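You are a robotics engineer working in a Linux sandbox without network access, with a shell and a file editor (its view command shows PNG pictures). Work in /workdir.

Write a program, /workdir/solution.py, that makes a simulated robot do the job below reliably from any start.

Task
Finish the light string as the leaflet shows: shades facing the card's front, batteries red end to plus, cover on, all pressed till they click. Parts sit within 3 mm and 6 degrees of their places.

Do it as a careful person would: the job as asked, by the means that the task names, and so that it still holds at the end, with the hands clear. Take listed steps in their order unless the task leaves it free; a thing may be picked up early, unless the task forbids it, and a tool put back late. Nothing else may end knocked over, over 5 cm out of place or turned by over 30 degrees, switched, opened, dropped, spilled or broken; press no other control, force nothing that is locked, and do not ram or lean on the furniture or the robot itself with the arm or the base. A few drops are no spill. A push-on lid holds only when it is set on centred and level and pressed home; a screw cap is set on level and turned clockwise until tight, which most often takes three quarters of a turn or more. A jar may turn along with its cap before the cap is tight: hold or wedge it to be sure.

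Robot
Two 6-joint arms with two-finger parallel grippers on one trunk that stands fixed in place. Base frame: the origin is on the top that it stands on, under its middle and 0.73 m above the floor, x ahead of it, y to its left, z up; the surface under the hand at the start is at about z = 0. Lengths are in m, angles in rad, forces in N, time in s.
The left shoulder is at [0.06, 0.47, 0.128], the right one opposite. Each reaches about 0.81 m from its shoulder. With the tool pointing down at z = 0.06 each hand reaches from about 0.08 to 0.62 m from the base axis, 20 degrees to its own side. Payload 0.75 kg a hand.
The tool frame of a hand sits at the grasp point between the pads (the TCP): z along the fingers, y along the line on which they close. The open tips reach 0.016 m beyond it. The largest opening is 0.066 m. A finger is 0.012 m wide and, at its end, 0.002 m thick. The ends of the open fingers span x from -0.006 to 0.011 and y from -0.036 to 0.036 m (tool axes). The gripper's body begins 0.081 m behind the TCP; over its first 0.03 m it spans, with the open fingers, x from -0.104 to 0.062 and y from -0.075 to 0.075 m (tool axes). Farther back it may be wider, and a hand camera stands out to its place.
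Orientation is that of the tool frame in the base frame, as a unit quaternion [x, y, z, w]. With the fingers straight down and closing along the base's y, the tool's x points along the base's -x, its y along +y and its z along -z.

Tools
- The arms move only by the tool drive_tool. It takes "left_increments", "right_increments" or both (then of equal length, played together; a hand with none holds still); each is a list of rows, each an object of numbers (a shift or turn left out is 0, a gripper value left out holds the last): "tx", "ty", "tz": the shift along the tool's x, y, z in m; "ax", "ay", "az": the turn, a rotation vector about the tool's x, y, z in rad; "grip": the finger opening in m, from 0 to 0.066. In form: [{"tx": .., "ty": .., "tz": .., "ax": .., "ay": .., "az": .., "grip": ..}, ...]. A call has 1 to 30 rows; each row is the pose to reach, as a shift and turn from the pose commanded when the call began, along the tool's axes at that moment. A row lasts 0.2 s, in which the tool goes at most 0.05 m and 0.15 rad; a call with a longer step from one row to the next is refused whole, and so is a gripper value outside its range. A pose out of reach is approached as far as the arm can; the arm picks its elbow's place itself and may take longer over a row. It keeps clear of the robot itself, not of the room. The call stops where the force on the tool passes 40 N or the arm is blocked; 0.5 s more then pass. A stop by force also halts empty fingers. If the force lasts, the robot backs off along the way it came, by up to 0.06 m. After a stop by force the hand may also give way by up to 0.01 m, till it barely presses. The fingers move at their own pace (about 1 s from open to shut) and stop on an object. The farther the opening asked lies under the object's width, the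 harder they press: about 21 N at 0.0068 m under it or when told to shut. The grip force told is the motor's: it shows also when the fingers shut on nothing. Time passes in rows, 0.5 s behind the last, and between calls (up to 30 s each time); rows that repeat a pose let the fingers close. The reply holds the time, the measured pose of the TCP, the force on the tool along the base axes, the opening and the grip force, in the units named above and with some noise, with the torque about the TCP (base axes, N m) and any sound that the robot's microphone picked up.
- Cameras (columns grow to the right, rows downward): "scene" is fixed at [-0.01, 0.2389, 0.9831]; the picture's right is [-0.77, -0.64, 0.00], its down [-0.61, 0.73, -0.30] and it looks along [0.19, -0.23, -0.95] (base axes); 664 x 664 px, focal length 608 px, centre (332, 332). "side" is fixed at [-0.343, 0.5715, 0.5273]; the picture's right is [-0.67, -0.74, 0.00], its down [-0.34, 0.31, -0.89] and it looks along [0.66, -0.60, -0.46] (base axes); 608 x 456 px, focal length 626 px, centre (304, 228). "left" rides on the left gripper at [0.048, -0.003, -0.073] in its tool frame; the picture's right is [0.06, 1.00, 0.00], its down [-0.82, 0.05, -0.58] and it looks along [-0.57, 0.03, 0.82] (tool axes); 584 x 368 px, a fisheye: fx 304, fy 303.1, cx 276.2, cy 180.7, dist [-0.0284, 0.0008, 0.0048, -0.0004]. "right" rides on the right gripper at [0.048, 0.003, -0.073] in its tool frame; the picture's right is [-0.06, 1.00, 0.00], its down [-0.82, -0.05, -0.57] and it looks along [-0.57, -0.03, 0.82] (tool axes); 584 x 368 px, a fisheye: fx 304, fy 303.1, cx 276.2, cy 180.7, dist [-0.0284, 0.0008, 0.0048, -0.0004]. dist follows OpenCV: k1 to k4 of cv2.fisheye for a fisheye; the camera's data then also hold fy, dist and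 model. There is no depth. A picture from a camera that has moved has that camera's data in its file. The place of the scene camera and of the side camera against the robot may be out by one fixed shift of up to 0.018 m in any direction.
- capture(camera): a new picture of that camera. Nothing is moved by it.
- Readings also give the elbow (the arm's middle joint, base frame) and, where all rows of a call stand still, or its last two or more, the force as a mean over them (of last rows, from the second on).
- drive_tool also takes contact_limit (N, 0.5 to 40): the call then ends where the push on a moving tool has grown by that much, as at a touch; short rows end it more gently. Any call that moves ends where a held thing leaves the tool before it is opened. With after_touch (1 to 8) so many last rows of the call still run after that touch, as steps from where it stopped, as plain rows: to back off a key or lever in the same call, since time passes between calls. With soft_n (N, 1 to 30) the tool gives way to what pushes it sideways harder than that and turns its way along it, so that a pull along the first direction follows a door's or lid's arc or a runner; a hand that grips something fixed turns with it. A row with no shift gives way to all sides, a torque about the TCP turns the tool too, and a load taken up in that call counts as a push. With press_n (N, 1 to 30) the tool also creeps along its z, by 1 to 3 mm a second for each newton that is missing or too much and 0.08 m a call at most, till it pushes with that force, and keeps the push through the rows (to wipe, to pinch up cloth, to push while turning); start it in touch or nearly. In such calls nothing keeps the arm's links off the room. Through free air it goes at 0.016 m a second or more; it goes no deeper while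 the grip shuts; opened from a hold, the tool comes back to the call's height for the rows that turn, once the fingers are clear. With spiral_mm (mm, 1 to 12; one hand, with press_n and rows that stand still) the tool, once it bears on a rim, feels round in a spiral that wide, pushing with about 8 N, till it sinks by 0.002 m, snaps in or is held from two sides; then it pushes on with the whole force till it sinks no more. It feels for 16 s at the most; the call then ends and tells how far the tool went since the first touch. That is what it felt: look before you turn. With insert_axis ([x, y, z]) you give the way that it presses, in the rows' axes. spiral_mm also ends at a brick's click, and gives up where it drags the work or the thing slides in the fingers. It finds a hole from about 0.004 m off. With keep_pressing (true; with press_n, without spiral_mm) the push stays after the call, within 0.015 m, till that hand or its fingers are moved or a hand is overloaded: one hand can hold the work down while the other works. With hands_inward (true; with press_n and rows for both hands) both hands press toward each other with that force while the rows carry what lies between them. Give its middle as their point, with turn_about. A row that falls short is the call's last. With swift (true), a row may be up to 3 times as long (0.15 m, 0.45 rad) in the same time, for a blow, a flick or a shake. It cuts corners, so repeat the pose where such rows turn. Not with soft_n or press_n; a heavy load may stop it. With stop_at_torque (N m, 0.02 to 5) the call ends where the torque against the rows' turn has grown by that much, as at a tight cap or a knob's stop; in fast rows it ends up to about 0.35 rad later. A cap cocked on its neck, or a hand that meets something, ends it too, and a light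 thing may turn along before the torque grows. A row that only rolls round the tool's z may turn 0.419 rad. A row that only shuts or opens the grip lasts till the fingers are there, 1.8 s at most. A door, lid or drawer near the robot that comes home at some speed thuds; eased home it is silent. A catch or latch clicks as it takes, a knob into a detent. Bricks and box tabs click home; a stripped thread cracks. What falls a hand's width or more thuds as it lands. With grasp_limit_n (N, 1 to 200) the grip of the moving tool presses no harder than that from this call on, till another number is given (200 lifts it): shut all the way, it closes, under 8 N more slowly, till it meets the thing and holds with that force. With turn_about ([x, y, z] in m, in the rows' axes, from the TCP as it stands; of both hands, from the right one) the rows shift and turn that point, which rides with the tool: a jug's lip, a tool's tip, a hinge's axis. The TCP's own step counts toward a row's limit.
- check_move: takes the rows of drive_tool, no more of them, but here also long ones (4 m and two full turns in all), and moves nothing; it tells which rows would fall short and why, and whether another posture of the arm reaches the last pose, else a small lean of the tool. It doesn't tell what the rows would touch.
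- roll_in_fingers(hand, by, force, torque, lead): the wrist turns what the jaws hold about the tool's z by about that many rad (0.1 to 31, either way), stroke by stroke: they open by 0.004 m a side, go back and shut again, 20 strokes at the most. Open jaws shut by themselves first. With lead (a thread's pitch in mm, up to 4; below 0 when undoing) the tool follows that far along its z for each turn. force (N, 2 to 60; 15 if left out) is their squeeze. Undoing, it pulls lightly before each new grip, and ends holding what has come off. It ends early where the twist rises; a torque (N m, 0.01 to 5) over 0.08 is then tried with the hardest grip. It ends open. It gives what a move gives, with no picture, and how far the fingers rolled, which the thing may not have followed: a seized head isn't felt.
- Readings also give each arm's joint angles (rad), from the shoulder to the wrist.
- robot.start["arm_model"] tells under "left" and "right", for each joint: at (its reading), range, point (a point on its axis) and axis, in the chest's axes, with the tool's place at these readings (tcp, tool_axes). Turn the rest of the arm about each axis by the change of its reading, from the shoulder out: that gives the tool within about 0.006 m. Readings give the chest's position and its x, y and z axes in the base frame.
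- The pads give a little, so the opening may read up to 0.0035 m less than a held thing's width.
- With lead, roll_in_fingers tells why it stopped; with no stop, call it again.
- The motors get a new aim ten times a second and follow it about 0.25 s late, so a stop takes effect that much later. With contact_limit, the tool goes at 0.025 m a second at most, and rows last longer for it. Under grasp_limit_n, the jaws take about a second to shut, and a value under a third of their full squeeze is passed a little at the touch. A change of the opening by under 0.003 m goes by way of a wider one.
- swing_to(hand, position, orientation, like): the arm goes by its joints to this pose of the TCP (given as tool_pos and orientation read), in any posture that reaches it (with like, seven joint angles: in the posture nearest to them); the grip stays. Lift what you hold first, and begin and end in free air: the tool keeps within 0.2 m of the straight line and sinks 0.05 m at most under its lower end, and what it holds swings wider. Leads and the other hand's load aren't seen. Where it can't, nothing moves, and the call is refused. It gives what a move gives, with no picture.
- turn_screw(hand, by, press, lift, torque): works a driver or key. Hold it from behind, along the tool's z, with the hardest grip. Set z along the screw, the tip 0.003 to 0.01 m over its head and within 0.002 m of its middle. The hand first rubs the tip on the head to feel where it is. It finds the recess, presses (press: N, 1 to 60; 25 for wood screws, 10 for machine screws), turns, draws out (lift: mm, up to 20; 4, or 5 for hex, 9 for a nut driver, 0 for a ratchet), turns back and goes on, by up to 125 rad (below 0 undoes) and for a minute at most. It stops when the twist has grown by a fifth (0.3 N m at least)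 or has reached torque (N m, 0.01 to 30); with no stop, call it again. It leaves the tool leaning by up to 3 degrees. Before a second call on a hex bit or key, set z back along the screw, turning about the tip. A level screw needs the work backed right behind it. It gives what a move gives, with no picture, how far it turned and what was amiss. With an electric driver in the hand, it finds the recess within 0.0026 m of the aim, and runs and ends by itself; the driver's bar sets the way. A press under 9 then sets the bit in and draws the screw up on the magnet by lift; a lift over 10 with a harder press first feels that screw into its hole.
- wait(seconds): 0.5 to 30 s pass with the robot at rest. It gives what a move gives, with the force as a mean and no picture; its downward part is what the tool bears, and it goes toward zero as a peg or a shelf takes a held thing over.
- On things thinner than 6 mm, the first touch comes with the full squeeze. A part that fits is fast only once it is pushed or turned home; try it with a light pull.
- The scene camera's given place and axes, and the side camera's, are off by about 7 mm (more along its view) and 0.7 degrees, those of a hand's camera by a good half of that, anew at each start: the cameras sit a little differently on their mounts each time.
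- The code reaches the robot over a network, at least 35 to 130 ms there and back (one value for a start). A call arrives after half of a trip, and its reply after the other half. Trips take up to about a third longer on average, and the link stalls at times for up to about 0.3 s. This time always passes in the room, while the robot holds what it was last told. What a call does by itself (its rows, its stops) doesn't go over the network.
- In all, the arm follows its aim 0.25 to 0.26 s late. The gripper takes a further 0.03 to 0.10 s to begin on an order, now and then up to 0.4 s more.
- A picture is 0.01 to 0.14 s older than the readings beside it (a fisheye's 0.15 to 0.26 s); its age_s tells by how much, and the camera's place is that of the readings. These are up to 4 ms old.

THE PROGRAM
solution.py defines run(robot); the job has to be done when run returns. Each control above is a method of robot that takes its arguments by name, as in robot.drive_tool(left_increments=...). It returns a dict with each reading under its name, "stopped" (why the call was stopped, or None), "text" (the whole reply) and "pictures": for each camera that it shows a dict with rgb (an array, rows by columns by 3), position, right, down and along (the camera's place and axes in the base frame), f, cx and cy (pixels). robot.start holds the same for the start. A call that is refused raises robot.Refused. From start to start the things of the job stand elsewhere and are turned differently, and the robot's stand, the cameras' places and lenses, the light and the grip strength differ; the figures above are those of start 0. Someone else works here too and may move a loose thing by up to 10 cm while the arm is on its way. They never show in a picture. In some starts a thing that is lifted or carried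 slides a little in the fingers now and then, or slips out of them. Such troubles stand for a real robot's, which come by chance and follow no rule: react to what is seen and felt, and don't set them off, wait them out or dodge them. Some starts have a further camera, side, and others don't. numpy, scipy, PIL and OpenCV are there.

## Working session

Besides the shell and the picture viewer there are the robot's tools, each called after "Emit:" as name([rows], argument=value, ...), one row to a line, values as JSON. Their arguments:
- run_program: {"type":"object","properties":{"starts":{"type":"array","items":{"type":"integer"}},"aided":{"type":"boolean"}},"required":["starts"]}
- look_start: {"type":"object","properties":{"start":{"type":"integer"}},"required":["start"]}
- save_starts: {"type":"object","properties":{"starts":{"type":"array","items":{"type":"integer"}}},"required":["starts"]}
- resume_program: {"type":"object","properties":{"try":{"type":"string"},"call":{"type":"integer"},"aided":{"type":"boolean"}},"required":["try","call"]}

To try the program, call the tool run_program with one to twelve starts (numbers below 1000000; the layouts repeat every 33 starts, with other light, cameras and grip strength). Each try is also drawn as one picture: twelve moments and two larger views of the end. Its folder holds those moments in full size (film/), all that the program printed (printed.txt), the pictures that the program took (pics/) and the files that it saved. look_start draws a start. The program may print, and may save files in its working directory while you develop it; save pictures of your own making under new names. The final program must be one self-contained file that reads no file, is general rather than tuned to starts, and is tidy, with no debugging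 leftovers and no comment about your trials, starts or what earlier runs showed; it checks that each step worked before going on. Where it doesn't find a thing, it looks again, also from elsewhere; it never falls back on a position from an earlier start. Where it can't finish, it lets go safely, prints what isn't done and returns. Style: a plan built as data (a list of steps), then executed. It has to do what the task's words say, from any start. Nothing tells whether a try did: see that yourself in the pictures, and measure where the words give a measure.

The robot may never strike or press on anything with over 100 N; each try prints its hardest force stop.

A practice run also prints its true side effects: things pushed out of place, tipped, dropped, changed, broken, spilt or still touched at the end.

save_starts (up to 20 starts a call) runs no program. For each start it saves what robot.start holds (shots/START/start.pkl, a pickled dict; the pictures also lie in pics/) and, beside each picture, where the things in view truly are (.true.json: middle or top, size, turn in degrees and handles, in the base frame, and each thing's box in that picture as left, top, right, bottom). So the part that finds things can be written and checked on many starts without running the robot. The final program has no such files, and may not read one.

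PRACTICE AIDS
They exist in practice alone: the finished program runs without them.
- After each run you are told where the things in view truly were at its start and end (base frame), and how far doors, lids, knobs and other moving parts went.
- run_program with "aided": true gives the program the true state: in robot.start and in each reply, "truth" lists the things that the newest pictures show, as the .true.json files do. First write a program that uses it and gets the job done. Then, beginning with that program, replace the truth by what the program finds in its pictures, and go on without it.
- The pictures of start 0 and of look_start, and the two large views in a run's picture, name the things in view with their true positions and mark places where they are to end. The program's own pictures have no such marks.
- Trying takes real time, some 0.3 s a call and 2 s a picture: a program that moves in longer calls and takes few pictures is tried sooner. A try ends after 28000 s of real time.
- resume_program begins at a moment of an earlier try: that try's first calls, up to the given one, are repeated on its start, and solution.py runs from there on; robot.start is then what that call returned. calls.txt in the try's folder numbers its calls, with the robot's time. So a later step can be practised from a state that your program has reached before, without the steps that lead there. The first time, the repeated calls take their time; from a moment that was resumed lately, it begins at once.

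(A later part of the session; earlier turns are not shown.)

```bash
cd /workdir && sed -n 291,560p src/g_job.py; cat src/h_plan.py
```

```text
            awry = abs(yaw) if for_fitting else 5 * abs(yaw - kind.squared(yaw))
            return 4 * awry + 8 * (abs(pitch) + abs(roll)) + 400 * abs(rise) + 0.3 * abs(wrap(pose.yaw + kind.side + yaw))

        wedged = kind.lookalikes and self.room.from_holder(part.pose) < 0
        for margin, (pose, *turns) in product((0.007, 0.001, -0.008)[:3 if wedged else 2], sorted(options, key=cost)):
            tool, opening = pose @ kind.grasp(*turns), kind.width(turns[0]) + SLACK
            if (tool.tilt > np.pi - LEANING and not (part.tipped and abs(tool.R[2, 1]) > 0.135)
                    and self.room.allows(arm, tool.shifted(UP * 0.003), opening, margin, but=part)
                    and self.room.allows(arm, backed(tool, APPROACH), margin=abs(margin), but=part)
                    and self.room.allows(arm, raised(tool, pose))):
                yield pose, turns

    def grips(self, arms, part, for_fitting):
        """Those grips of these arms that the robot can get to."""
        for arm in arms:
            for pose, turns in self.grasps(arm, part, for_fitting):
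                tool = pose @ part.kind.grasp(*turns)
                if self.can_work(arm, tool, raised(tool, pose)):
                    yield arm, pose, turns

    def pick(self, part, arm, pose, turns):
        """Takes a part up, after a last look at it. Returns False, with the hand raised, if it isn't as expected."""
        kind, (yaw, pitch, _, rise) = part.kind, turns
        grasp, opening = kind.grasp(*turns), kind.width(yaw) + SLACK
        above = raised(pose @ grasp, pose)
        self.travel(arm, above, OPEN, then=backed(pose @ grasp, APPROACH))
        part.pose = pose
        there = self.locate(self.sight(arm), part)
        waist = upright(UP * kind.waist)
        off = (part.pose @ waist).minus(pose @ waist)
        if not there or np.linalg.norm(off[3:]) > 0.011 or abs(off[2]) > 0.25 or np.linalg.norm(off[:2]) > 0.4:
            part.studied = there
            arm.go(above)
            return False
        tool = (pose @ waist).nudged(off * [0, 0, 1, 1, 1, 1]) @ waist.inv() @ grasp
        arm.go(backed(tool, 0.04), opening, tolerance=0.0015)
        arm.go(tool.shifted(UP * (0.015 if kind in self.room.fallen else 0.007)), pace=0.015, tolerance=0.001)
        arm.lower(tool, TOUCH, beyond=0.005 if kind.lookalikes else 0.0)
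        arm.ease()
        arm.grip(0)
        part.views = ()
        if abs(arm.width - kind.width(kind.squared(yaw))) > 0.006:
            arm.grip(opening)
            arm.go(above)
            part.studied = False
            return False
        self.room.loose.remove(part)
        part.pose, arm.load = kind.grasp(kind.squared(yaw), pitch, 0, rise).inv(), part
        arm.go(raised(tool, pose), pace=0.02)
        return True

    def free_points(self, arm, fitter):
        """Points of the table with room for an arm's load that the fitter reaches too, the best first."""
        room, kind = self.room, arm.load.kind
        points, colour, seen = self.overview.from_above([0.2, 0, 0], 0.36, 0.01)
        reach = np.linalg.norm(kind.extent[:2]) if kind.lookalikes else kind.extent[0]
        bare = cv2.distanceTransform((is_white(colour) & seen).astype(np.uint8), cv2.DIST_L2, 3) * 0.01 > reach + 0.01
        points, bare = points[::2, ::2].reshape(-1, 3), bare[::2, ::2].ravel()
        gap = np.min([room.gaps(points, solid) for solid in room.solids(arm)] + [room.bounds(points)], 0) - reach
        far = np.max([np.linalg.norm(points - a.foot, axis=1) for a in (arm, fitter)], 0)
        cost = 0.3 * ~bare + 3 * (0.04 - gap).clip(0) + abs(far - 0.3) + 0.3 * np.linalg.norm(points - arm.true().p, axis=1)
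        roomy = np.min([np.linalg.norm(points - a.foot, axis=1) for a in self.arms], 0) > 0.22
        roomy &= (np.linalg.norm(points, axis=1) > 0.115) & (points[:, 0] > 0.07)
        usable = np.flatnonzero((gap > 0.015) & (far < 0.565) & roomy)
        return points[usable[cost[usable].argsort()][:60]]

    def handy(self, arm, part):
        """Whether an arm can grip a part for fitting it or, if it has tipped over, so as to turn it up."""
        if part.tipped:
            return any(abs(turns[1]) < part.pose.tilt - 0.6 for _, turns in islice(self.grasps(arm, part, False), 1))
        return any(self.grasps(arm, Part(part.kind, upright(part.pose.p, part.pose.yaw), turned=True), True))

    def free_places(self, arm, fitter):
        """Poses in which an arm can set its load down, as nearly upright as it can, so that it is handy for the fitter."""
        room, kind, grasp = self.room, arm.load.kind, arm.load.pose.inv()
        lean = np.pi - grasp.tilt
        axis = unit(np.cross(UP, grasp.R[:, 2])) if lean < 3 else grasp.R[:, 1]
        tilts = [tilt for tilt in sorted((*kind.tilts, 0.25)) if abs(lean - tilt) < LEANING]
        yaws = np.radians([0, 45, -45, 90, -90, 135, -135, 180])
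        for tilt, point, yaw in product(tilts, self.free_points(arm, fitter), yaws):
            place = kind.resting(turn(UP * yaw) @ turn(axis * tilt), point)
            tool = place @ grasp
            if (room.allows(arm, tool, arm.width + SLACK) and room.allows(arm, raised(tool, place))
                    and self.handy(fitter, Part(kind, place)) and self.can_work(arm, tool, raised(tool, place))):
                yield place

    def set_down(self, arm, fitter):
        """Puts the load on the table, within the fitter's reach."""
        part = arm.load
        place = next(self.free_places(arm, fitter), None)
        if place is None:
            raise Trouble(f"there is no free place for the {part.kind.name}")
        tool = place @ part.pose.inv()
        self.travel(arm, raised(tool, place), then=tool.shifted(UP * 0.04))
        try:
            self.sight(arm)
        except Trouble:
            part.studied = False
            self.room.fallen.add(part.kind)
        if self.room.allows(arm, place @ part.pose.inv(), bounds_only=True):
            tool = place @ part.pose.inv()
        arm.go(tool.shifted(UP * (0.014 if part.studied else 0.03)), pace=0.015)
        arm.lower(tool, TOUCH, step=0.003)
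        self.let_go(arm, self.room.loose)
        if not part.tipped:
            part.pose.p[2] = 0
        if place.tilt > 0.1:
            part.studied = False

    def let_go(self, arm, among, opening=None):
        """Opens the fingers where they are and lifts them clear; the part joins a list."""
        part, tool = arm.load, arm.true()
        arm.ease()
        arm.grip(min(opening or arm.width + SLACK, OPEN))
        arm.load, part.pose = None, tool @ part.pose
        if not part.tipped:
            part.pose = upright(part.pose.p, part.pose.yaw)
        among.append(part)
        arm.go(raised(tool, part.pose), pace=0.02)
        return part

    def fetch(self, kind, seat):
        """Gets a part into a hand with the grip for fitting it, unless it has fallen onto the seat. Returns the arm."""
        tool = raised(seat @ kind.grasp(), seat)
        able = [arm for arm in self.nearest(seat.p) if self.room.allows(arm, tool, margin=0.004, bounds_only=True)]
        if not able:
            raise Trouble("neither hand reaches the place")
        for _ in range(10):
            part = self.choose(kind, able[0])
            if not (part.studied and part.turned):
                if not self.study(self.nearest(part.pose.p)[0], part):
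                    self.give_up(part)
                    continue
                if part.lies_at(seat):
                    self.room.loose.remove(part)
                    self.room.fitted.append(part)
                    return able[0]
            direct = next(self.grips(able, part, True), None)
            grip = direct or next(self.grips(self.nearest(part.pose.p), part, False), None)
            if grip is None:
                self.give_up(part)
                raise Trouble(f"the {kind.name} cannot be gripped where it is")
            if self.pick(part, *grip):
                if direct:
                    return grip[0]
                self.set_down(grip[0], grip[0] if grip[1].tilt > TIPPED else able[0])
        raise Trouble(f"the {kind.name} could not be taken up")

    # fitting parts

    def set_on(self, arm, seat, way):
        """Lowers the load onto its seat, trying a little to each side if it catches, and lets go of it there."""
        part = arm.load
        over = raised(seat @ part.pose.inv(), seat)
        first = over.shifted(way.survey)
        self.travel(arm, first if self.room.allows(arm, first, arm.width, bounds_only=True) else over)
        self.sight(arm)
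        arm.go(raised(seat @ part.pose.inv(), seat))
        for offset in SEARCH:
            arm.go((seat @ part.pose.inv()).shifted(UP * (way.hover + 0.004)), pace=0.015, tolerance=0.001)
            self.sight(arm)
            goal = seat.shifted(way.aim) @ part.pose.inv()
            goal = goal.shifted(goal.R @ offset)
            arm.go(goal.shifted(UP * way.hover), tolerance=0.0005)
            part.clicked, left = arm.lower(goal, way.force, way.entered)
            if part.clicked or left < way.entered:
                return self.let_go(arm, self.room.fitted, way.opening)
            arm.ease()
            arm.go(arm.true().shifted(UP * 0.008), touching=True)
        raise Trouble(f"the {part.kind.name} does not go onto its place")

    def press(self, arm, part, seat, force):
        """Presses on a part's top with the shut fingertips until it clicks."""
        top = seat.p + UP * part.kind.extent[2]
        goal = hanging(top, seat.yaw + part.kind.side)
        goal = goal.shifted(-goal.R @ [PAD_X, 0, TIP_Z])
        self.travel(arm, goal.shifted(UP * 0.05), 0.004)
        arm.go(goal.shifted(UP * 0.02), tolerance=0.001)
        self.sight(arm)
        arm.go(goal.shifted(UP * 0.014), tolerance=0.0007)
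        clicked, _ = arm.lower(goal, force)
        part.clicked |= clicked
        arm.ease()
        arm.go(goal.shifted(UP * 0.05))

    def adjust(self, arm, part, seat, force):
        """Grips a shade on its bulb, turns it to the front, and presses it if it hasn't clicked."""
        grasp = part.kind.grasp(np.clip(wrap(seat.yaw - part.pose.yaw) / 2, -0.5, 0.5))
        tool = upright([*seat.p[:2], part.pose.p[2]], part.pose.yaw) @ grasp
        self.travel(arm, raised(tool, seat), OPEN, then=tool.shifted(UP * 0.045))
        self.sight(arm)
        arm.go(tool.shifted(UP * 0.04), part.kind.width(0) + SLACK, tolerance=0.001)
        arm.go(tool, pace=0.015, tolerance=0.0007)
        arm.grip(0)
        self.room.fitted.remove(part)
        part.pose, arm.load = grasp.inv(), part
        self.sight(arm)
        goal = seat @ part.pose.inv()
        arm.go(Pose(turn(UP * wrap(goal.yaw - arm.true().yaw)) @ arm.true().R, arm.true().p), touching=True)
        if not part.clicked:
            part.clicked, _ = arm.lower(arm.true().shifted(-UP * 0.004), force)
        self.let_go(arm, self.room.fitted)

    def inspect(self, arm, part, seat):
        """Measures how a part lies at its seat. Returns its turn and shift from there."""
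        kind = part.kind
        view = self.look_at(arm, seat.p, lambda yaw: 2 * abs(wrap(yaw - seat.yaw - kind.side)))
        pose, share = fit_outline(view, kind, seat, [0.02, 0.02, 0.05, 0.002, 0.002, 0.004], (12, 6, 3, 2, 2))
        if kind.face:
            pose, shown = find_face(view, kind, pose)
            pose = pose if shown > 0.2 else pose.spun(1.0)
        if share < 0.55:
            if not part.clicked:
                self.room.fitted.remove(part)
                self.room.fallen.add(kind)
            raise Trouble(f"the {kind.name} is not seen on its place")
        part.pose = upright(pose.p, pose.yaw if kind.period else seat.yaw)
        return part.pose.minus(seat)

    def fit(self, kind, place, way):
        """Fits one part at a place on the card, and sees that it sits there."""
        seat = self.room.card @ upright(place)
        part = next((part for part in self.room.fitted
                     if part.kind is kind and np.linalg.norm((part.pose.p - seat.p)[:2]) < 0.012), None)
        arm = self.nearest(seat.p)[0]
        if part is None:
            arm = self.fetch(kind, seat)
            part = self.set_on(arm, seat, way) if arm.load else self.room.fitted[-1]
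        for _ in range(3):
            if way.push and not part.clicked:
                self.press(arm, part, seat, way.push)
            off = self.inspect(arm, part, seat)
            home = off[5] < (0.004 if part.clicked else 0.001) and np.linalg.norm(off[3:5]) < 0.004
            if home and abs(off[2]) < np.radians(3.5):
                part.pose = seat
                return
            if not way.push:
                self.adjust(arm, part, seat, way.force)
        if not part.clicked:
            self.room.fitted.remove(part)
            self.room.loose.append(part)
            self.room.fallen.add(kind)
        raise Trouble(f"the {kind.name} does not sit right")

    # after trouble, and at the end

    def recover(self):
        """Lifts the hands, and sets down what they hold."""
        for arm in self.arms:
            arm.ease()
            if arm.load and arm.width < 0.004:
                self.room.fallen.add(arm.load.kind)
                arm.load = None
            if not arm.load and arm.width < OPEN - 0.02 and arm.true().p[2] < 0.07:
                arm.grip(arm.width + 0.008)
            tool = arm.true()
            if tool.p[2] < 0.085:
                arm.go(tool.shifted(UP * (0.095 - tool.p[2])), pace=0.015)
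            if arm.load:
                self.set_down(arm, arm)

    def stand_clear(self):
        for arm in self.arms:
            self.park(arm)


# ---------------------------------------------------------------- the plan

@dataclass
class Way:
    """How a kind of part is fitted. Heights count from where it sits in the end."""
    survey: tuple  # a shift from there to where the hand's camera sees enough of the card
    aim: tuple  # a shift from there to where it goes in most easily
    hover: float  # the height from which it is lowered step by step
    entered: float  # the height under which it has found its way
    force: float  # the most with which the grip pushes it
    push: float = 0.0  # the most with which the fingertips then press on it, if they do
    opening: float = 0.0  # how far the fingers open as they let go, if there is little room


ONTO_BULB = Way((0.025, 0, 0), (-0.0007, 0, 0), hover=0.030, entered=0.0105, force=14)
INTO_BOX = Way((0, -0.03, 0), (0, -0.0007, 0), hover=0.021, entered=0.008, force=5, push=16, opening=0.022)
ONTO_BOX = Way((0, -0.03, 0), (-0.0005, -0.0005, 0), hover=0.014, entered=0.004, force=8, push=22)

PLAN = [
    ("find the card and the parts", Job.survey, ()),
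    *((f"fit a {kind.name} on bulb {k + 1}", Job.fit, (kind, BULBS[k] + UP * 0.004, ONTO_BULB))
      for first, kind in enumerate((PUMPKIN, GHOST, CAULDRON)) for k in (first, first + 3)),
    ("fit the rear battery", Job.fit, (BATTERY, BOX + [0.015, 0, 0.0025], INTO_BOX)),
    ("fit the front battery", Job.fit, (BATTERY, BOX + [-0.015, 0, 0.0025], INTO_BOX)),
    ("fit the cover", Job.fit, (COVER, BOX + UP * 0.0105, ONTO_BOX)),
]
ATTEMPTS = 4


def attempt(job, name, action, arguments=()):
    """Runs one action and tells whether it worked."""
    try:
        action(job, *arguments)
        return True
    except (Trouble, job.robot.Refused, np.linalg.LinAlgError, cv2.error) as trouble:
        print(f"{name}: {trouble}")
        return False


def run(robot):
    job = Job(robot)
    steps = list(PLAN)
    while steps:
        for _ in range(ATTEMPTS):
            if attempt(job, *steps[0]):
                print("done:", steps.pop(0)[0])
                break
            any(attempt(job, "make the hands free", Job.recover) for _ in range(ATTEMPTS))
        else:
            break
    attempt(job, "take the hands away", Job.stand_clear)
    for name, _, _ in steps:
        print("NOT DONE:", name)
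```

```bash
cd /workdir && ./build.sh exp/none.py && cat exp/none.py && cat src/dev.py && cat exp/lose.py && cat tmp/sum.py && cat tmp/t.sh && cp core.py keep/core_025.py
```

```text
# ======== dev harness
import pickle as _pk, traceback as _tb, time as _time, sys as _sys
np.set_printoptions(suppress=True, linewidth=170, precision=1)
class Rec:
    def __init__(s, robot):
        s._r=robot; s.start=robot.start; s.Refused=robot.Refused; s.log=[('start',{},robot.start)]; s.notes=[]; s.lines=[]
    def say(s,*a):
        s.lines.append(f'[{len(s.log)-1}] '+' '.join(map(str,a)))
    def __getattr__(s,k):
        def f(**kw):
            r=getattr(s._r,k)(**kw); s.log.append((k,kw,r))
            if k!='capture' and k!='check_move':
                ex=[x for x in r['text'].split('\n') if not x.startswith(('left_','right_','chest','clock','left joints','right joints','stops so far','head pan'))]
                if ex: s.say('   ',ex)
            return r
        return f
    def save(s):
        for k,kw,r in s.log:
            for p in r.get('pictures',{}).values():
                if isinstance(p.get('rgb'),np.ndarray): p['png']=cv2.imencode('.png',p.pop('rgb'))[1]
        _pk.dump((s.log,s.notes),open('log.pkl','wb'))
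        open('trace.txt','w').write('\n'.join(s.lines)+'\n')
_R=None
def _P(p): return (p.R.copy(),p.p.copy())
def _s(p): return f'{p.p*1000} yaw {np.degrees(wrap(p.yaw)):.1f}'+(f' TILT {np.degrees(p.tilt):.0f}' if p.tilt>.05 else '')
def _hook(owner,name,after=None,before=None):
    g=globals(); f=g[name] if owner is None else getattr(owner,name)
    def w(*a,**k):
        c=before(*a,**k) if before else None
        r=f(*a,**k)
        if after: after(c,r,*a,**k)
        return r
    if owner is None: g[name]=w
    else: setattr(owner,name,w)
def _caller(): return _sys._getframe(3).f_code.co_name.replace('<genexpr>','locate')
def _look(c,v,arm):
    v.call=len(_R.log)-1; v.arm=arm.name
_hook(Arm,'look',_look)
def _fo(c,r,view,kind,guess,*a):
    if _caller()=='fit_fallen': return
    _R.notes.append(dict(t='fit',call=getattr(view,'call',None),arm=getattr(view,'arm',None),kind=kind.name,cam=_P(view.pose),guess=_P(guess),pose=_P(r[0]),share=r[1],by=_caller(),clear=np.packbits(view.clear>0)))
    if _caller() not in ('measure_load','locate'): _R.say('   fit',_caller(),kind.name,'share %.2f'%r[1],'moved',r[0].minus(guess)*1000,'at',r[0].p*1000)
def _nf(): return len(_R.notes)
def _shares(c): return [n['share'] for n in _R.notes[c:] if n['t']=='fit'] or [0]
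_hook(Job,'measure_load',lambda c,r,job,arm,v:_R.say('   load',arm.load.kind.name,'n',len(_shares(c[0])),'share %.2f'%max(_shares(c[0])),'moved',arm.load.pose.minus(c[1])*1000,'at',arm.load.pose.p*1000),lambda job,arm,v:(_nf(),arm.load.pose))
_hook(Job,'locate',lambda c,r,job,v,part:_R.say('   locate',r,part.kind.name,'share %.2f'%max(_shares(c[0])),'moved',part.pose.minus(c[1])[2:]*1000,'at',_s(part.pose)),lambda job,v,part:(_nf(),part.pose))
_hook(None,'fit_outline',_fo)
def _ff(c,r,view,kind,pose):
    _R.notes.append(dict(t='face',call=getattr(view,'call',None),arm=getattr(view,'arm',None),kind=kind.name,cam=_P(view.pose),pose=_P(r[0]),shown=r[1],clear=np.packbits(view.clear>0)))
    _R.say('   face shown %.2f'%r[1],'turn %.1f'%np.degrees(rotvec(pose.R.T@r[0].R)[2]),'yaw %.1f'%np.degrees(wrap(r[0].yaw)))
_hook(None,'find_face',_ff)
def _tc(c,r,view,card,*a):
    _R.notes.append(dict(t='card',call=getattr(view,'call',len(_R.log)-1),arm=getattr(view,'arm',None),cam=_P(r[0]),prior=_P(view.pose),card=_P(card),count=r[1],info=r[2]))
    _R.say('   card',r[1],r[0].minus(view.pose)*1000)
_hook(None,'track_card',_tc)
_hook(None,'match_leaflet',lambda c,r,*a:_R.say('leaflet',_s(r[0]),'%.2f'%r[1]))
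_hook(Arm,'find_fingers',lambda c,r,arm,v:_R.say('fingers',arm.name,r,arm.lens.minus(arm.nominal)*1000))
_hook(Room,'take_stock',lambda c,r,room,*a:_R.say('stock',[(p.kind.name[:3],round(p.score,2),(p.pose.p[:2]*1000).round().tolist()) for p in room.loose]))
def _low_b(arm,goal,*a,**k): return len(_R.log)
def _low(c,r,arm,goal,*a,**k):
    rows=[x[2] for x in _R.log[c:]]
    _R.say('  lower',r[0],'left %.1f'%(r[1]*1000),'miss',(goal@[0,0,TIP_Z]-arm.true()@[0,0,TIP_Z])*1000,'z',np.array([x[arm.name+'_tool_pos'][2] for x in rows])[-9:]*1000,'Fz',np.array([x[arm.name+'_force'][2] for x in rows]))
_hook(Arm,'lower',_low,_low_b)
_hook(Arm,'grip',lambda c,r,arm,w:_R.say('  grip',w,'->',arm.width,'tool',arm.true().p*1000,'Fz',arm.force[2]))
_hook(Job,'let_go',lambda c,r,*a,**k:_R.say('  let go',_s(r.pose)))
for _n in ('study','pick','set_down','set_on','press','adjust','search','give_up','recover','park_'):
    if hasattr(Job,_n): _hook(Job,_n,before=(lambda n:lambda job,*a,**k:_R.say(n.upper(),*[x.name if hasattr(x,'name') else x.kind.name+' '+_s(x.pose) if isinstance(x,Part) else _s(x) if isinstance(x,Pose) else np.degrees(x) if isinstance(x,list) else '' for x in a]))(_n))
_hook(Job,'inspect',lambda c,r,*a:_R.say('INSPECT',r*1000))
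_run=run
_print=print
def print(*a):
    _R.say('##',*a)
    if not str(a[0]).startswith('done'): _print(f'[{len(_R.log)-1}]',*a)
def run(robot):
    global _R
    _R=Rec(robot); t=_time.process_time()
    try: _run(_R)
    except Exception: _print(_tb.format_exc()[-1500:])
    finally:
        _print('calls',len(_R.log),'pics',sum(k=='capture' for k,_,_ in _R.log),'cpu %.0f'%(_time.process_time()-t)); _R.save()
_rng=np.random.default_rng()
_due={}
_fit=Job.fit
_armed=set()
def _arm(job,kind,place,way):
    if tuple(place) not in _armed:
        _armed.add(tuple(place));_due.clear()
        if _rng.random()<.6: _due[kind]=int(_rng.integers(2,24))
    return _fit(job,kind,place,way)
PLAN[1:]=[(n,_arm,a) for n,_,a in PLAN[1:]]
_drive=Arm.drive
def _lossy(arm,aims,grip=None,touching=False):
    k=arm.load and arm.load.kind
    if k in _due and grip is None and not touching:
        if _due[k]<=len(aims):
            _drive(arm,aims[:max(_due.pop(k),1)]);p=arm.true().p
            _drive(arm,[arm.aim],min(arm.width+.007,OPEN),True);_drive(arm,[arm.aim],0,True)
            raise Trouble(f'FORCED drop at {(p*1000).round()}')
        _due[k]-=len(aims)
    return _drive(arm,aims,grip,touching)
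Arm.drive=_lossy
import sys,glob,re,collections
for run in sorted(g for a in sys.argv[1:] for g in glob.glob(f'/workdir/runs/{a}*')):
    L=open(run+'/trace.txt').read().split('\n')
    heard=collections.Counter(re.findall(r"heard: ([^']*)",'\n'.join(L)))
    other=[l[:170] for l in L if ('##' in l and 'done:' not in l) or ("['" in l and 'heard' not in l and 'stock' not in l)]
    steps=[];cur=[]
    for l in L:
        if 'SET_ON' in l: cur=['']
        if '  lower' in l and cur: cur.append(('T' if 'True' in l else 'f')+re.search(r'left (-?[\d.]+)',l)[1].split('.')[0])
        if 'SET_DOWN' in l: cur=[]
        if 'ADJUST' in l and cur: cur.append('ADJ')
        if 'PRESS' in l and cur: cur.append('P')
        if '## done' in l and cur: steps.append(','.join(cur[1:]));cur=[]
    print(run.split('/')[-1],dict(heard),'stage',sum('SET_DOWN' in l for l in L),'search',sum('SEARCH' in l for l in L),'|',' '.join(steps))
    for o in other[:14]: print('     ',o)
t () 
{ 
    awk -v a=$2 -v b=$3 '{n=substr($1,2)+0; if(n>=a&&n<=b)print}' runs/$1/trace.txt | grep -v "  card" | cut -c1-${4:-230}
}
```

Emit:
run_program(starts=[2000,2001,2002,2003,2004,2005,2006,2007,2008,2009,2010,2011])

```text
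start 2000: the program ran to its end; ended at 746 s after 640 calls; force stops 0; side effects: ball was pushed out of place; picture: runs/025_start2000/film.png
truly, at the start (base frame, m): pumpkin shade middle [0.06, 0.234, 0.02], turned -87.0 degrees; ghost shade middle [0.057, -0.176, 0.022], turned -105.0 degrees; cauldron shade middle [0.141, 0.334, 0.017], turned -117.0 degrees; pumpkin shade middle [0.321, -0.348, 0.02], turned -151.0 degrees; ghost shade middle [0.241, 0.406, 0.022], turned -64.0 degrees; cauldron shade middle [0.261, 0.304, 0.017], turned -88.0 degrees; battery middle [0.237, -0.237, 0.011], turned -90.0 degrees; battery middle [0.277, -0.237, 0.011], turned -90.0 degrees; battery cover middle [0.155, -0.336, 0.011], turned -83.0 degrees; ball of twine middle [0.217, 0.496, 0.036], turned -121.0 degrees; leaflet middle [0.473, 0.151, 0.133], turned -85.0 degrees
truly, at the end (base frame, m): pumpkin shade middle [0.247, 0.062, 0.036], turned -90.0 degrees; ghost shade middle [0.203, 0.016, 0.038], turned -89.0 degrees; cauldron shade middle [0.203, 0.108, 0.033], turned -85.0 degrees; pumpkin shade middle [0.203, 0.2, 0.036], turned -90.0 degrees; ghost shade middle [0.247, 0.154, 0.038], turned -91.0 degrees; cauldron shade middle [0.247, -0.03, 0.033], turned -86.0 degrees; battery middle [0.241, -0.098, 0.022], turned -91.0 degrees; battery middle [0.211, -0.098, 0.022], turned -90.0 degrees; battery cover middle [0.225, -0.098, 0.034], turned 91.0 degrees; ball of twine middle [0.291, 0.416, 0.036], turned -137.0 degrees; leaflet middle [0.473, 0.151, 0.133], turned -85.0 degrees
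calls 641 pics 71 cpu 25

start 2001: the program ran to its end; ended at 650 s after 574 calls; force stops 0; side effects: none; picture: runs/025_start2001/film.png
truly, at the start (base frame, m): pumpkin shade middle [0.156, 0.225, 0.02], turned -71.0 degrees; ghost shade middle [0.068, -0.182, 0.022], turned -35.0 degrees; cauldron shade middle [0.195, 0.312, 0.017], turned -121.0 degrees; pumpkin shade middle [0.402, -0.44, 0.02], turned 135.0 degrees; ghost shade middle [0.288, 0.347, 0.022], turned -77.0 degrees; cauldron shade middle [0.23, 0.235, 0.017], turned -87.0 degrees; battery middle [0.287, -0.287, 0.011], turned -90.0 degrees; battery middle [0.327, -0.287, 0.011], turned -90.0 degrees; battery cover middle [0.224, -0.436, 0.011], turned -146.0 degrees; leaflet middle [0.507, 0.098, 0.133], turned -105.0 degrees; light string card middle [0.275, -0.01, 0.024], turned -90.0 degrees; ball of twine middle [0.218, 0.45, 0.036], turned -81.0 degrees
truly, at the end (base frame, m): pumpkin shade middle [0.253, 0.151, 0.036], turned -90.0 degrees; ghost shade middle [0.253, -0.033, 0.038], turned -90.0 degrees; cauldron shade middle [0.253, 0.059, 0.033], turned -122.0 degrees; pumpkin shade middle [0.297, 0.013, 0.036], turned -90.0 degrees; ghost shade middle [0.297, 0.105, 0.038], turned -90.0 degrees; cauldron shade middle [0.297, -0.079, 0.033], turned -87.0 degrees; battery middle [0.29, -0.147, 0.022], turned -90.0 degrees; battery middle [0.26, -0.147, 0.022], turned -90.0 degrees; battery cover middle [0.275, -0.147, 0.034], turned 90.0 degrees; ball of twine middle [0.218, 0.45, 0.036], turned -81.0 degrees; leaflet middle [0.507, 0.098, 0.133], turned -105.0 degrees
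calls 575 pics 57 cpu 17

start 2002: the program ran to its end; ended at 716 s after 610 calls; force stops 0; side effects: none; picture: runs/025_start2002/film.png
truly, at the start (base frame, m): pumpkin shade middle [0.125, 0.313, 0.02], turned 42.0 degrees; ghost shade middle [0.119, -0.175, 0.022], turned -86.0 degrees; cauldron shade middle [0.221, 0.278, 0.017], turned -87.0 degrees; pumpkin shade middle [0.287, -0.308, 0.02], turned -118.0 degrees; ghost shade middle [0.402, 0.354, 0.022], turned -29.0 degrees; cauldron shade middle [0.384, 0.277, 0.017], turned -120.0 degrees; battery middle [0.287, -0.237, 0.011], turned -90.0 degrees; battery middle [0.329, -0.233, 0.011], turned -92.0 degrees; battery cover middle [0.137, -0.317, 0.011], turned -145.0 degrees; light string card middle [0.275, 0.04, 0.024], turned -90.0 degrees; leaflet middle [0.559, -0.03, 0.133], turned -96.0 degrees; ball of twine middle [0.286, 0.501, 0.036], turned -75.0 degrees
truly, at the end (base frame, m): pumpkin shade middle [0.253, 0.2, 0.036], turned -90.0 degrees; ghost shade middle [0.253, 0.016, 0.038], turned -90.0 degrees; cauldron shade middle [0.253, 0.108, 0.033], turned -27.0 degrees; pumpkin shade middle [0.297, 0.062, 0.036], turned -90.0 degrees; ghost shade middle [0.297, 0.154, 0.038], turned -90.0 degrees; cauldron shade middle [0.297, -0.03, 0.033], turned -121.0 degrees; battery middle [0.29, -0.098, 0.022], turned -90.0 degrees; battery middle [0.26, -0.098, 0.022], turned -90.0 degrees; battery cover middle [0.274, -0.098, 0.034], turned 90.0 degrees; ball of twine middle [0.286, 0.501, 0.036], turned -75.0 degrees
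calls 611 pics 57 cpu 17

start 2003: the program ran to its end; ended at 752 s after 603 calls; force stops 0; side effects: none; picture: runs/025_start2003/film.png
truly, at the start (base frame, m): pumpkin shade middle [0.115, 0.24, 0.02], turned -52.0 degrees; ghost shade middle [0.143, -0.199, 0.022], turned -96.0 degrees; cauldron shade middle [0.201, 0.286, 0.017], turned -122.0 degrees; pumpkin shade middle [0.409, -0.275, 0.02], turned 111.0 degrees; ghost shade middle [0.31, 0.399, 0.022], turned -34.0 degrees; cauldron shade middle [0.328, 0.28, 0.017], turned 20.0 degrees; battery middle [0.285, -0.231, 0.011], turned -87.0 degrees; battery middle [0.327, -0.237, 0.011], turned -90.0 degrees; battery cover middle [0.209, -0.329, 0.011], turned -57.0 degrees; light string card middle [0.275, 0.04, 0.024], turned -90.0 degrees; leaflet middle [0.541, 0.028, 0.133], turned -94.0 degrees; ball of twine middle [0.27, 0.499, 0.036], turned -98.0 degrees
truly, at the end (base frame, m): pumpkin shade middle [0.252, 0.2, 0.036], turned -91.0 degrees; ghost shade middle [0.252, 0.016, 0.038], turned -90.0 degrees; cauldron shade middle [0.252, 0.108, 0.033], turned -120.0 degrees; pumpkin shade middle [0.296, 0.062, 0.036], turned -90.0 degrees; ghost shade middle [0.296, 0.154, 0.038], turned -90.0 degrees; cauldron shade middle [0.296, -0.03, 0.033], turned 65.0 degrees; battery middle [0.29, -0.098, 0.022], turned -90.0 degrees; battery middle [0.259, -0.098, 0.021], turned -90.0 degrees; battery cover middle [0.274, -0.098, 0.034], turned -90.0 degrees; ball of twine middle [0.27, 0.499, 0.036], turned -98.0 degrees
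calls 604 pics 60 cpu 17

start 2004: the program ran to its end; ended at 799 s after 681 calls; force stops 0; side effects: none; picture: runs/025_start2004/film.png
truly, at the start (base frame, m): pumpkin shade middle [0.125, 0.248, 0.02], turned -47.0 degrees; ghost shade middle [0.159, -0.284, 0.022], turned 28.0 degrees; cauldron shade middle [0.163, 0.326, 0.017], turned -90.0 degrees; pumpkin shade middle [0.259, -0.383, 0.02], turned -145.0 degrees; ghost shade middle [0.34, 0.247, 0.022], turned -57.0 degrees; cauldron shade middle [0.232, 0.237, 0.017], turned -10.0 degrees; battery middle [0.284, -0.297, 0.011], turned -85.0 degrees; battery middle [0.327, -0.287, 0.011], turned -90.0 degrees; battery cover middle [0.173, -0.372, 0.011], turned -74.0 degrees; light string card middle [0.275, -0.01, 0.024], turned -90.0 degrees; leaflet middle [0.563, -0.141, 0.133], turned -77.0 degrees; ball of twine middle [0.251, 0.439, 0.036], turned -127.0 degrees
truly, at the end (base frame, m): pumpkin shade middle [0.254, 0.149, 0.036], turned -90.0 degrees; ghost shade middle [0.254, -0.035, 0.038], turned -89.0 degrees; cauldron shade middle [0.254, 0.057, 0.033], turned -90.0 degrees; pumpkin shade middle [0.298, 0.011, 0.036], turned -90.0 degrees; ghost shade middle [0.298, 0.103, 0.038], turned -90.0 degrees; cauldron shade middle [0.298, -0.081, 0.033], turned -10.0 degrees; battery middle [0.291, -0.149, 0.022], turned -91.0 degrees; battery middle [0.261, -0.149, 0.021], turned -90.0 degrees; battery cover middle [0.276, -0.149, 0.034], turned 90.0 degrees; ball of twine middle [0.251, 0.439, 0.036], turned -127.0 degrees; leaflet middle [0.563, -0.141, 0.133], turned -77.0 degrees
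calls 682 pics 67 cpu 20

start 2005: the program ran to its end; ended at 706 s after 596 calls; force stops 0; side effects: none; picture: runs/025_start2005/film.png
truly, at the start (base frame, m): pumpkin shade middle [0.12, 0.279, 0.02], turned -58.0 degrees; ghost shade middle [0.094, -0.162, 0.022], turned 160.0 degrees; cauldron shade middle [0.147, 0.347, 0.017], turned -78.0 degrees; pumpkin shade middle [0.42, -0.289, 0.02], turned -118.0 degrees; ghost shade middle [0.343, 0.412, 0.022], turned -79.0 degrees; cauldron shade middle [0.264, 0.295, 0.017], turned -116.0 degrees; battery middle [0.287, -0.237, 0.011], turned -90.0 degrees; battery middle [0.327, -0.237, 0.011], turned -90.0 degrees; battery cover middle [0.153, -0.335, 0.011], turned -139.0 degrees; light string card middle [0.275, 0.04, 0.024], turned -90.0 degrees; leaflet middle [0.524, 0.071, 0.133], turned -92.0 degrees; ball of twine middle [0.278, 0.502, 0.036], turned -95.0 degrees
truly, at the end (base frame, m): pumpkin shade middle [0.252, 0.2, 0.036], turned -90.0 degrees; ghost shade middle [0.252, 0.016, 0.038], turned -90.0 degrees; cauldron shade middle [0.252, 0.108, 0.033], turned -33.0 degrees; pumpkin shade middle [0.296, 0.062, 0.036], turned -89.0 degrees; ghost shade middle [0.296, 0.154, 0.038], turned -90.0 degrees; cauldron shade middle [0.296, -0.03, 0.033], turned -117.0 degrees; battery middle [0.289, -0.098, 0.021], turned -90.0 degrees; battery middle [0.259, -0.098, 0.022], turned -90.0 degrees; battery cover middle [0.274, -0.098, 0.034], turned 90.0 degrees; ball of twine middle [0.278, 0.502, 0.036], turned -95.0 degrees; leaflet middle [0.524, 0.071, 0.133], turned -92.0 degrees
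calls 597 pics 59 cpu 19

start 2006: the program ran to its end; ended at 731 s after 639 calls; force stops 0; side effects: none; picture: runs/025_start2006/film.png
truly, at the start (base frame, m): pumpkin shade middle [0.174, 0.155, 0.02], turned -91.0 degrees; ghost shade middle [0.108, -0.19, 0.022], turned -89.0 degrees; cauldron shade middle [0.165, 0.315, 0.017], turned -63.0 degrees; pumpkin shade middle [0.383, -0.244, 0.02], turned -137.0 degrees; ghost shade middle [0.392, 0.263, 0.022], turned 88.0 degrees; cauldron shade middle [0.182, 0.23, 0.017], turned -104.0 degrees; battery middle [0.287, -0.287, 0.011], turned -90.0 degrees; battery middle [0.327, -0.287, 0.011], turned -90.0 degrees; battery cover middle [0.195, -0.402, 0.011], turned -76.0 degrees; light string card middle [0.275, -0.01, 0.024], turned -90.0 degrees; leaflet middle [0.581, 0.127, 0.133], turned -102.0 degrees; ball of twine middle [0.225, 0.445, 0.036], turned -81.0 degrees
truly, at the end (base frame, m): pumpkin shade middle [0.253, 0.15, 0.036], turned -90.0 degrees; ghost shade middle [0.253, -0.034, 0.038], turned -90.0 degrees; cauldron shade middle [0.253, 0.058, 0.033], turned -64.0 degrees; pumpkin shade middle [0.297, 0.012, 0.036], turned -90.0 degrees; ghost shade middle [0.297, 0.104, 0.038], turned -91.0 degrees; cauldron shade middle [0.297, -0.08, 0.033], turned -103.0 degrees; battery middle [0.29, -0.148, 0.021], turned -90.0 degrees; battery middle [0.26, -0.148, 0.021], turned -91.0 degrees; battery cover middle [0.274, -0.148, 0.034], turned 90.0 degrees; ball of twine middle [0.225, 0.445, 0.036], turned -81.0 degrees; leaflet middle [0.581, 0.127, 0.133], turned -102.0 degrees
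calls 640 pics 61 cpu 19

start 2007: the program ran to its end; ended at 1002 s after 807 calls; force stops 0; side effects: none; picture: runs/025_start2007/film.png
truly, at the start (base frame, m): pumpkin shade middle [0.1, 0.209, 0.02], turned -92.0 degrees; ghost shade middle [0.131, -0.128, 0.022], turned -135.0 degrees; cauldron shade middle [0.166, 0.372, 0.017], turned -126.0 degrees; pumpkin shade middle [0.231, -0.266, 0.02], turned -168.0 degrees; ghost shade middle [0.276, 0.3, 0.022], turned 143.0 degrees; cauldron shade middle [0.385, 0.274, 0.017], turned -105.0 degrees; battery middle [0.287, -0.246, 0.011], turned -87.0 degrees; battery middle [0.327, -0.237, 0.011], turned -90.0 degrees; battery cover middle [0.117, -0.319, 0.011], turned -99.0 degrees; light string card middle [0.275, 0.04, 0.024], turned -90.0 degrees; ball of twine middle [0.271, 0.479, 0.036], turned -110.0 degrees; leaflet middle [0.567, -0.025, 0.133], turned -104.0 degrees
truly, at the end (base frame, m): pumpkin shade middle [0.253, 0.2, 0.036], turned -89.0 degrees; ghost shade middle [0.297, 0.155, 0.038], turned -91.0 degrees; cauldron shade middle [0.297, -0.029, 0.033], turned 105.0 degrees; pumpkin shade middle [0.297, 0.063, 0.036], turned -89.0 degrees; ghost shade middle [0.253, 0.016, 0.038], turned -89.0 degrees; cauldron shade middle [0.253, 0.108, 0.033], turned -105.0 degrees; battery middle [0.29, -0.097, 0.021], turned -91.0 degrees; battery middle [0.26, -0.098, 0.021], turned -90.0 degrees; battery cover middle [0.275, -0.098, 0.034], turned 90.0 degrees; ball of twine middle [0.271, 0.479, 0.036], turned -110.0 degrees
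[331] fit a cauldron on bulb 3: the left hand was stopped: stopped in row 10 (left hand): the held thing left the tool; the commanded pose is now the measured one
calls 808 pics 82 cpu 58

start 2008: the program ran to its end; ended at 725 s after 656 calls; force stops 0; side effects: none; picture: runs/025_start2008/film.png
truly, at the start (base frame, m): pumpkin shade middle [0.095, 0.216, 0.02], turned 41.0 degrees; ghost shade middle [0.137, -0.212, 0.022], turned -91.0 degrees; cauldron shade middle [0.151, 0.292, 0.017], turned -122.0 degrees; pumpkin shade middle [0.278, -0.412, 0.02], turned -102.0 degrees; ghost shade middle [0.241, 0.325, 0.022], turned -35.0 degrees; cauldron shade middle [0.367, 0.241, 0.017], turned -137.0 degrees; battery middle [0.287, -0.287, 0.011], turned -90.0 degrees; battery middle [0.327, -0.287, 0.011], turned -90.0 degrees; battery cover middle [0.196, -0.385, 0.011], turned -92.0 degrees; light string card middle [0.275, -0.01, 0.024], turned -90.0 degrees; leaflet middle [0.522, -0.137, 0.133], turned -71.0 degrees; ball of twine middle [0.29, 0.426, 0.036], turned -84.0 degrees
truly, at the end (base frame, m): pumpkin shade middle [0.253, 0.15, 0.036], turned -89.0 degrees; ghost shade middle [0.253, -0.034, 0.038], turned -89.0 degrees; cauldron shade middle [0.253, 0.058, 0.033], turned -121.0 degrees; pumpkin shade middle [0.297, 0.012, 0.036], turned -90.0 degrees; ghost shade middle [0.297, 0.104, 0.038], turned -90.0 degrees; cauldron shade middle [0.297, -0.08, 0.033], turned -136.0 degrees; battery middle [0.29, -0.148, 0.021], turned -90.0 degrees; battery middle [0.26, -0.148, 0.022], turned -90.0 degrees; battery cover middle [0.275, -0.148, 0.034], turned 90.0 degrees; ball of twine middle [0.29, 0.426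, 0.036], turned -84.0 degrees; leaflet middle [0.522, -0.137, 0.133], turned -71.0 degrees
calls 657 pics 61 cpu 19

start 2009: the program ran to its end; ended at 743 s after 611 calls; force stops 0; side effects: none; picture: runs/025_start2009/film.png
truly, at the start (base frame, m): pumpkin shade middle [0.159, 0.231, 0.02], turned -69.0 degrees; ghost shade middle [0.154, -0.228, 0.022], turned -135.0 degrees; cauldron shade middle [0.197, 0.3, 0.017], turned -79.0 degrees; pumpkin shade middle [0.272, -0.387, 0.02], turned -90.0 degrees; ghost shade middle [0.256, 0.293, 0.022], turned -77.0 degrees; cauldron shade middle [0.319, 0.248, 0.017], turned -87.0 degrees; battery middle [0.287, -0.287, 0.011], turned -90.0 degrees; battery middle [0.329, -0.296, 0.011], turned -88.0 degrees; battery cover middle [0.105, -0.331, 0.011], turned -92.0 degrees; light string card middle [0.275, -0.01, 0.024], turned -90.0 degrees; leaflet middle [0.534, 0.079, 0.133], turned -100.0 degrees; ball of twine middle [0.212, 0.409, 0.036], turned -108.0 degrees
truly, at the end (base frame, m): pumpkin shade middle [0.253, 0.15, 0.036], turned -90.0 degrees; ghost shade middle [0.253, -0.034, 0.038], turned -90.0 degrees; cauldron shade middle [0.253, 0.058, 0.033], turned -78.0 degrees; pumpkin shade middle [0.297, 0.012, 0.036], turned -90.0 degrees; ghost shade middle [0.297, 0.104, 0.038], turned -90.0 degrees; cauldron shade middle [0.297, -0.08, 0.033], turned -87.0 degrees; battery middle [0.29, -0.148, 0.021], turned -90.0 degrees; battery middle [0.26, -0.148, 0.022], turned -90.0 degrees; battery cover middle [0.275, -0.148, 0.034], turned 90.0 degrees; ball of twine middle [0.212, 0.409, 0.036], turned -108.0 degrees; leaflet middle [0.534, 0.079, 0.133], turned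 -100.0 degrees
calls 612 pics 58 cpu 17

start 2010: the program ran to its end; ended at 748 s after 653 calls; force stops 0; side effects: none; picture: runs/025_start2010/film.png
truly, at the start (base frame, m): pumpkin shade middle [0.173, 0.252, 0.02], turned -10.0 degrees; ghost shade middle [0.135, -0.188, 0.022], turned -85.0 degrees; cauldron shade middle [0.162, 0.321, 0.017], turned -74.0 degrees; pumpkin shade middle [0.427, -0.295, 0.02], turned -113.0 degrees; ghost shade middle [0.378, 0.233, 0.022], turned -44.0 degrees; cauldron shade middle [0.274, 0.263, 0.017], turned -92.0 degrees; battery middle [0.287, -0.294, 0.011], turned -88.0 degrees; battery middle [0.327, -0.287, 0.011], turned -90.0 degrees; battery cover middle [0.103, -0.307, 0.011], turned -37.0 degrees; light string card middle [0.275, -0.01, 0.024], turned -90.0 degrees; leaflet middle [0.54, -0.025, 0.133], turned -89.0 degrees; ball of twine middle [0.213, 0.409, 0.036], turned -73.0 degrees
truly, at the end (base frame, m): pumpkin shade middle [0.253, 0.149, 0.036], turned -90.0 degrees; ghost shade middle [0.253, -0.035, 0.038], turned -90.0 degrees; cauldron shade middle [0.253, 0.057, 0.033], turned -74.0 degrees; pumpkin shade middle [0.297, 0.011, 0.036], turned -90.0 degrees; ghost shade middle [0.297, 0.103, 0.038], turned -90.0 degrees; cauldron shade middle [0.297, -0.081, 0.033], turned -92.0 degrees; battery middle [0.29, -0.149, 0.022], turned -90.0 degrees; battery middle [0.261, -0.149, 0.022], turned -90.0 degrees; battery cover middle [0.275, -0.149, 0.034], turned 90.0 degrees; ball of twine middle [0.213, 0.409, 0.036], turned -73.0 degrees
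calls 654 pics 60 cpu 17

start 2011: the program ran to its end; ended at 830 s after 701 calls; force stops 0; side effects: none; picture: runs/025_start2011/film.png
truly, at the start (base frame, m): pumpkin shade middle [0.067, 0.222, 0.02], turned -47.0 degrees; ghost shade middle [0.092, -0.122, 0.022], turned 38.0 degrees; cauldron shade middle [0.072, 0.309, 0.017], turned -156.0 degrees; pumpkin shade middle [0.147, -0.363, 0.02], turned -106.0 degrees; ghost shade middle [0.205, 0.339, 0.022], turned -76.0 degrees; cauldron shade middle [0.344, 0.29, 0.017], turned -66.0 degrees; battery middle [0.237, -0.237, 0.011], turned -90.0 degrees; battery middle [0.28, -0.241, 0.011], turned -90.0 degrees; battery cover middle [0.098, -0.213, 0.011], turned -96.0 degrees; ball of twine middle [0.237, 0.476, 0.036], turned -71.0 degrees; leaflet middle [0.511, 0.114, 0.133], turned -96.0 degrees
truly, at the end (base frame, m): pumpkin shade middle [0.203, 0.199, 0.036], turned -90.0 degrees; ghost shade middle [0.203, 0.015, 0.038], turned -90.0 degrees; cauldron shade middle [0.203, 0.107, 0.033], turned -103.0 degrees; pumpkin shade middle [0.247, 0.061, 0.036], turned -90.0 degrees; ghost shade middle [0.247, 0.153, 0.038], turned -90.0 degrees; cauldron shade middle [0.247, -0.031, 0.033], turned -66.0 degrees; battery middle [0.24, -0.099, 0.022], turned -90.0 degrees; battery middle [0.21, -0.099, 0.021], turned -90.0 degrees; battery cover middle [0.225, -0.099, 0.034], turned 90.0 degrees; ball of twine middle [0.237, 0.476, 0.036], turned -71.0 degrees; leaflet middle [0.511, 0.114, 0.133], turned -96.0 degrees
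calls 702 pics 63 cpu 21
```

```bash
cd /workdir; python3 tmp/sum.py 025; grep -n "SEARCH\|stock\|GIVE\|STUDY" runs/025_start2000/trace.txt | cut -c1-330
```

```text
025_start2000 {'snap': 9} stage 2 search 1 | T0 T0 T0 T0 T-0 T0 f3,P,T0 f3,P,T0 T-0
025_start2001 {'snap': 9} stage 1 search 0 | T-1 T-0 T0 T0 T0 T-0 f3,P,T-0 f3,P,T-0 T-0
025_start2002 {'snap': 9} stage 1 search 0 | T0 f11,T-1 T1 T0 T-0 T0 T-0 f10,f3,P,T0 T-0
025_start2003 {'snap': 9} stage 2 search 0 | T0 T-0 T1 T1 T-0 T0 f3,P,T0 f3,P,T-0 T0
025_start2004 {'snap': 9} stage 2 search 0 | T0 T0 T0 T1 T0 T0 f4,P,T0 f3,P,T0 T-0
025_start2005 {'snap': 9} stage 2 search 1 | T-0 T0 T-0 T0 T0 T0 f3,P,T-0 f3,P,T-0 T0
025_start2006 {'snap': 9} stage 2 search 0 | f15,T-0 T0 T0 T0 T-0 T-0 f3,P,T-1 f3,P,T-1 T0
025_start2007 {'snap': 9} stage 5 search 3 | T0 T0 T1 T1 T-0 T0 f6,P,T-0 f4,P,T-0 f6,T-0
      [331]     ['stopped in row 10 (left hand): the held thing left the tool; the commanded pose is now the measured one']
      [331] ## fit a cauldron on bulb 3: the left hand was stopped: stopped in row 10 (left hand): the held thing left the tool; the commanded pose is now the measured one
025_start2008 {'snap': 9} stage 2 search 0 | T1 T0 T1 T1 T0 T0 f10,f2,P,T-1 f0,P,T0 T0
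025_start2009 {'snap': 9} stage 2 search 0 | T0 T-0 T1 T0 T0 T0 f2,P,T0 f3,P,T0 T-0
025_start2010 {'snap': 9} stage 2 search 0 | T0 T0 T1 T1 f11,T-0 T0 f14,f0,P,T-0 f10,T0 T-0
025_start2011 {'snap': 9} stage 1 search 0 | T0 T0 T1 T2 f11,f13,f11,T-1 T0 f11,f4,P,T0 f10,f1,P,T-0 T0
3:[3] stock [('cov', 1.0, [162.0, -342.0]), ('pum', 0.98, [328.0, -356.0]), ('cau', 0.96, [140.0, 328.0]), ('cau', 0.96, [260.0, 300.0]), ('gho', 0.93, [242.0, 404.0]), ('gho', 0.68, [64.0, -182.0]), ('bat', 0.67, [244.0, -246.0]), ('bat', 0.67, [284.0, -246.0])]
11:[17] STUDY right pumpkin [ 328.1 -356.3    0. ] yaw 0.0
18:[27] STUDY right pumpkin [ 416.2 -319.7   -0.6] yaw -61.9
55:[105] SEARCH pumpkin
56:[108] stock [('cov', 1.0, [162.0, -344.0]), ('cau', 0.97, [140.0, 328.0]), ('cau', 0.96, [260.0, 300.0]), ('gho', 0.93, [242.0, 404.0]), ('gho', 0.7, [64.0, -182.0]), ('bat', 0.67, [284.0, -246.0]), ('bat', 0.63, [244.0, -246.0])]
58:[111] stock [('cov', 1.0, [162.0, -344.0]), ('cau', 0.97, [140.0, 328.0]), ('cau', 0.96, [260.0, 300.0]), ('gho', 0.93, [242.0, 404.0]), ('gho', 0.7, [64.0, -182.0]), ('bat', 0.67, [284.0, -246.0]), ('bat', 0.63, [244.0, -246.0])]
60:[114] stock [('cov', 1.0, [162.0, -344.0]), ('cau', 0.97, [140.0, 328.0]), ('cau', 0.96, [260.0, 300.0]), ('gho', 0.93, [242.0, 404.0]), ('gho', 0.7, [64.0, -182.0]), ('bat', 0.67, [284.0, -246.0]), ('bat', 0.63, [244.0, -246.0])]
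62:[117] stock [('cov', 1.0, [162.0, -344.0]), ('cau', 0.97, [140.0, 328.0]), ('cau', 0.96, [260.0, 300.0]), ('gho', 0.93, [242.0, 404.0]), ('gho', 0.7, [64.0, -182.0]), ('bat', 0.67, [284.0, -246.0]), ('bat', 0.63, [244.0, -246.0])]
64:[122] stock [('cov', 1.0, [162.0, -344.0]), ('cau', 0.97, [140.0, 328.0]), ('cau', 0.96, [260.0, 300.0]), ('gho', 0.93, [242.0, 404.0]), ('gho', 0.7, [64.0, -182.0]), ('bat', 0.67, [284.0, -246.0]), ('bat', 0.63, [244.0, -246.0])]
66:[125] stock [('cov', 1.0, [162.0, -344.0]), ('cau', 0.97, [140.0, 328.0]), ('cau', 0.96, [260.0, 300.0]), ('gho', 0.93, [242.0, 404.0]), ('gho', 0.7, [64.0, -182.0]), ('bat', 0.67, [284.0, -246.0]), ('bat', 0.63, [244.0, -246.0])]
68:[128] stock [('cov', 1.0, [162.0, -344.0]), ('cau', 0.97, [140.0, 328.0]), ('cau', 0.96, [260.0, 300.0]), ('gho', 0.93, [242.0, 404.0]), ('gho', 0.7, [64.0, -182.0]), ('bat', 0.67, [284.0, -246.0]), ('bat', 0.63, [244.0, -246.0])]
70:[133] stock [('cov', 1.0, [162.0, -344.0]), ('cau', 0.97, [140.0, 328.0]), ('cau', 0.96, [260.0, 300.0]), ('gho', 0.93, [242.0, 404.0]), ('gho', 0.7, [64.0, -182.0]), ('bat', 0.67, [284.0, -246.0]), ('bat', 0.63, [244.0, -246.0])]
72:[136] stock [('cov', 1.0, [162.0, -344.0]), ('cau', 0.97, [140.0, 328.0]), ('cau', 0.96, [260.0, 300.0]), ('gho', 0.93, [242.0, 404.0]), ('gho', 0.7, [64.0, -182.0]), ('bat', 0.67, [284.0, -246.0]), ('bat', 0.63, [244.0, -246.0])]
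74:[140] stock [('cov', 1.0, [162.0, -344.0]), ('cau', 0.97, [140.0, 328.0]), ('cau', 0.96, [260.0, 300.0]), ('gho', 0.93, [242.0, 404.0]), ('gho', 0.7, [64.0, -182.0]), ('bat', 0.67, [284.0, -246.0]), ('bat', 0.63, [244.0, -246.0])]
76:[148] stock [('cov', 1.0, [162.0, -344.0]), ('cau', 0.97, [140.0, 328.0]), ('cau', 0.96, [260.0, 300.0]), ('gho', 0.93, [242.0, 404.0]), ('gho', 0.7, [64.0, -182.0]), ('bat', 0.67, [284.0, -246.0]), ('bat', 0.63, [244.0, -246.0])]
79:[157] stock [('cov', 1.0, [162.0, -344.0]), ('cau', 0.97, [140.0, 328.0]), ('cau', 0.96, [260.0, 300.0]), ('gho', 0.93, [242.0, 404.0]), ('gho', 0.7, [64.0, -182.0]), ('bat', 0.67, [284.0, -246.0]), ('bat', 0.63, [244.0, -246.0]), ('pum', 0.67, [60.0, 218.0])]
80:[157] STUDY left pumpkin [ 60. 218.   0.] yaw 0.0
108:[210] STUDY left ghost [242.1 403.7   0. ] yaw 0.0
133:[259] STUDY right ghost [  64.1 -182.3    0. ] yaw 0.0
158:[310] STUDY left cauldron [140.1 327.7   0. ] yaw 0.0
179:[378] STUDY left cauldron [260.1 299.7   0. ] yaw 0.0
200:[429] STUDY right battery [ 244.1 -246.3    4. ] yaw 0.0
224:[498] STUDY right battery [ 284.1 -246.3    4. ] yaw 0.0
248:[563] STUDY right cover [ 162.1 -344.3    0. ] yaw 7.5
```

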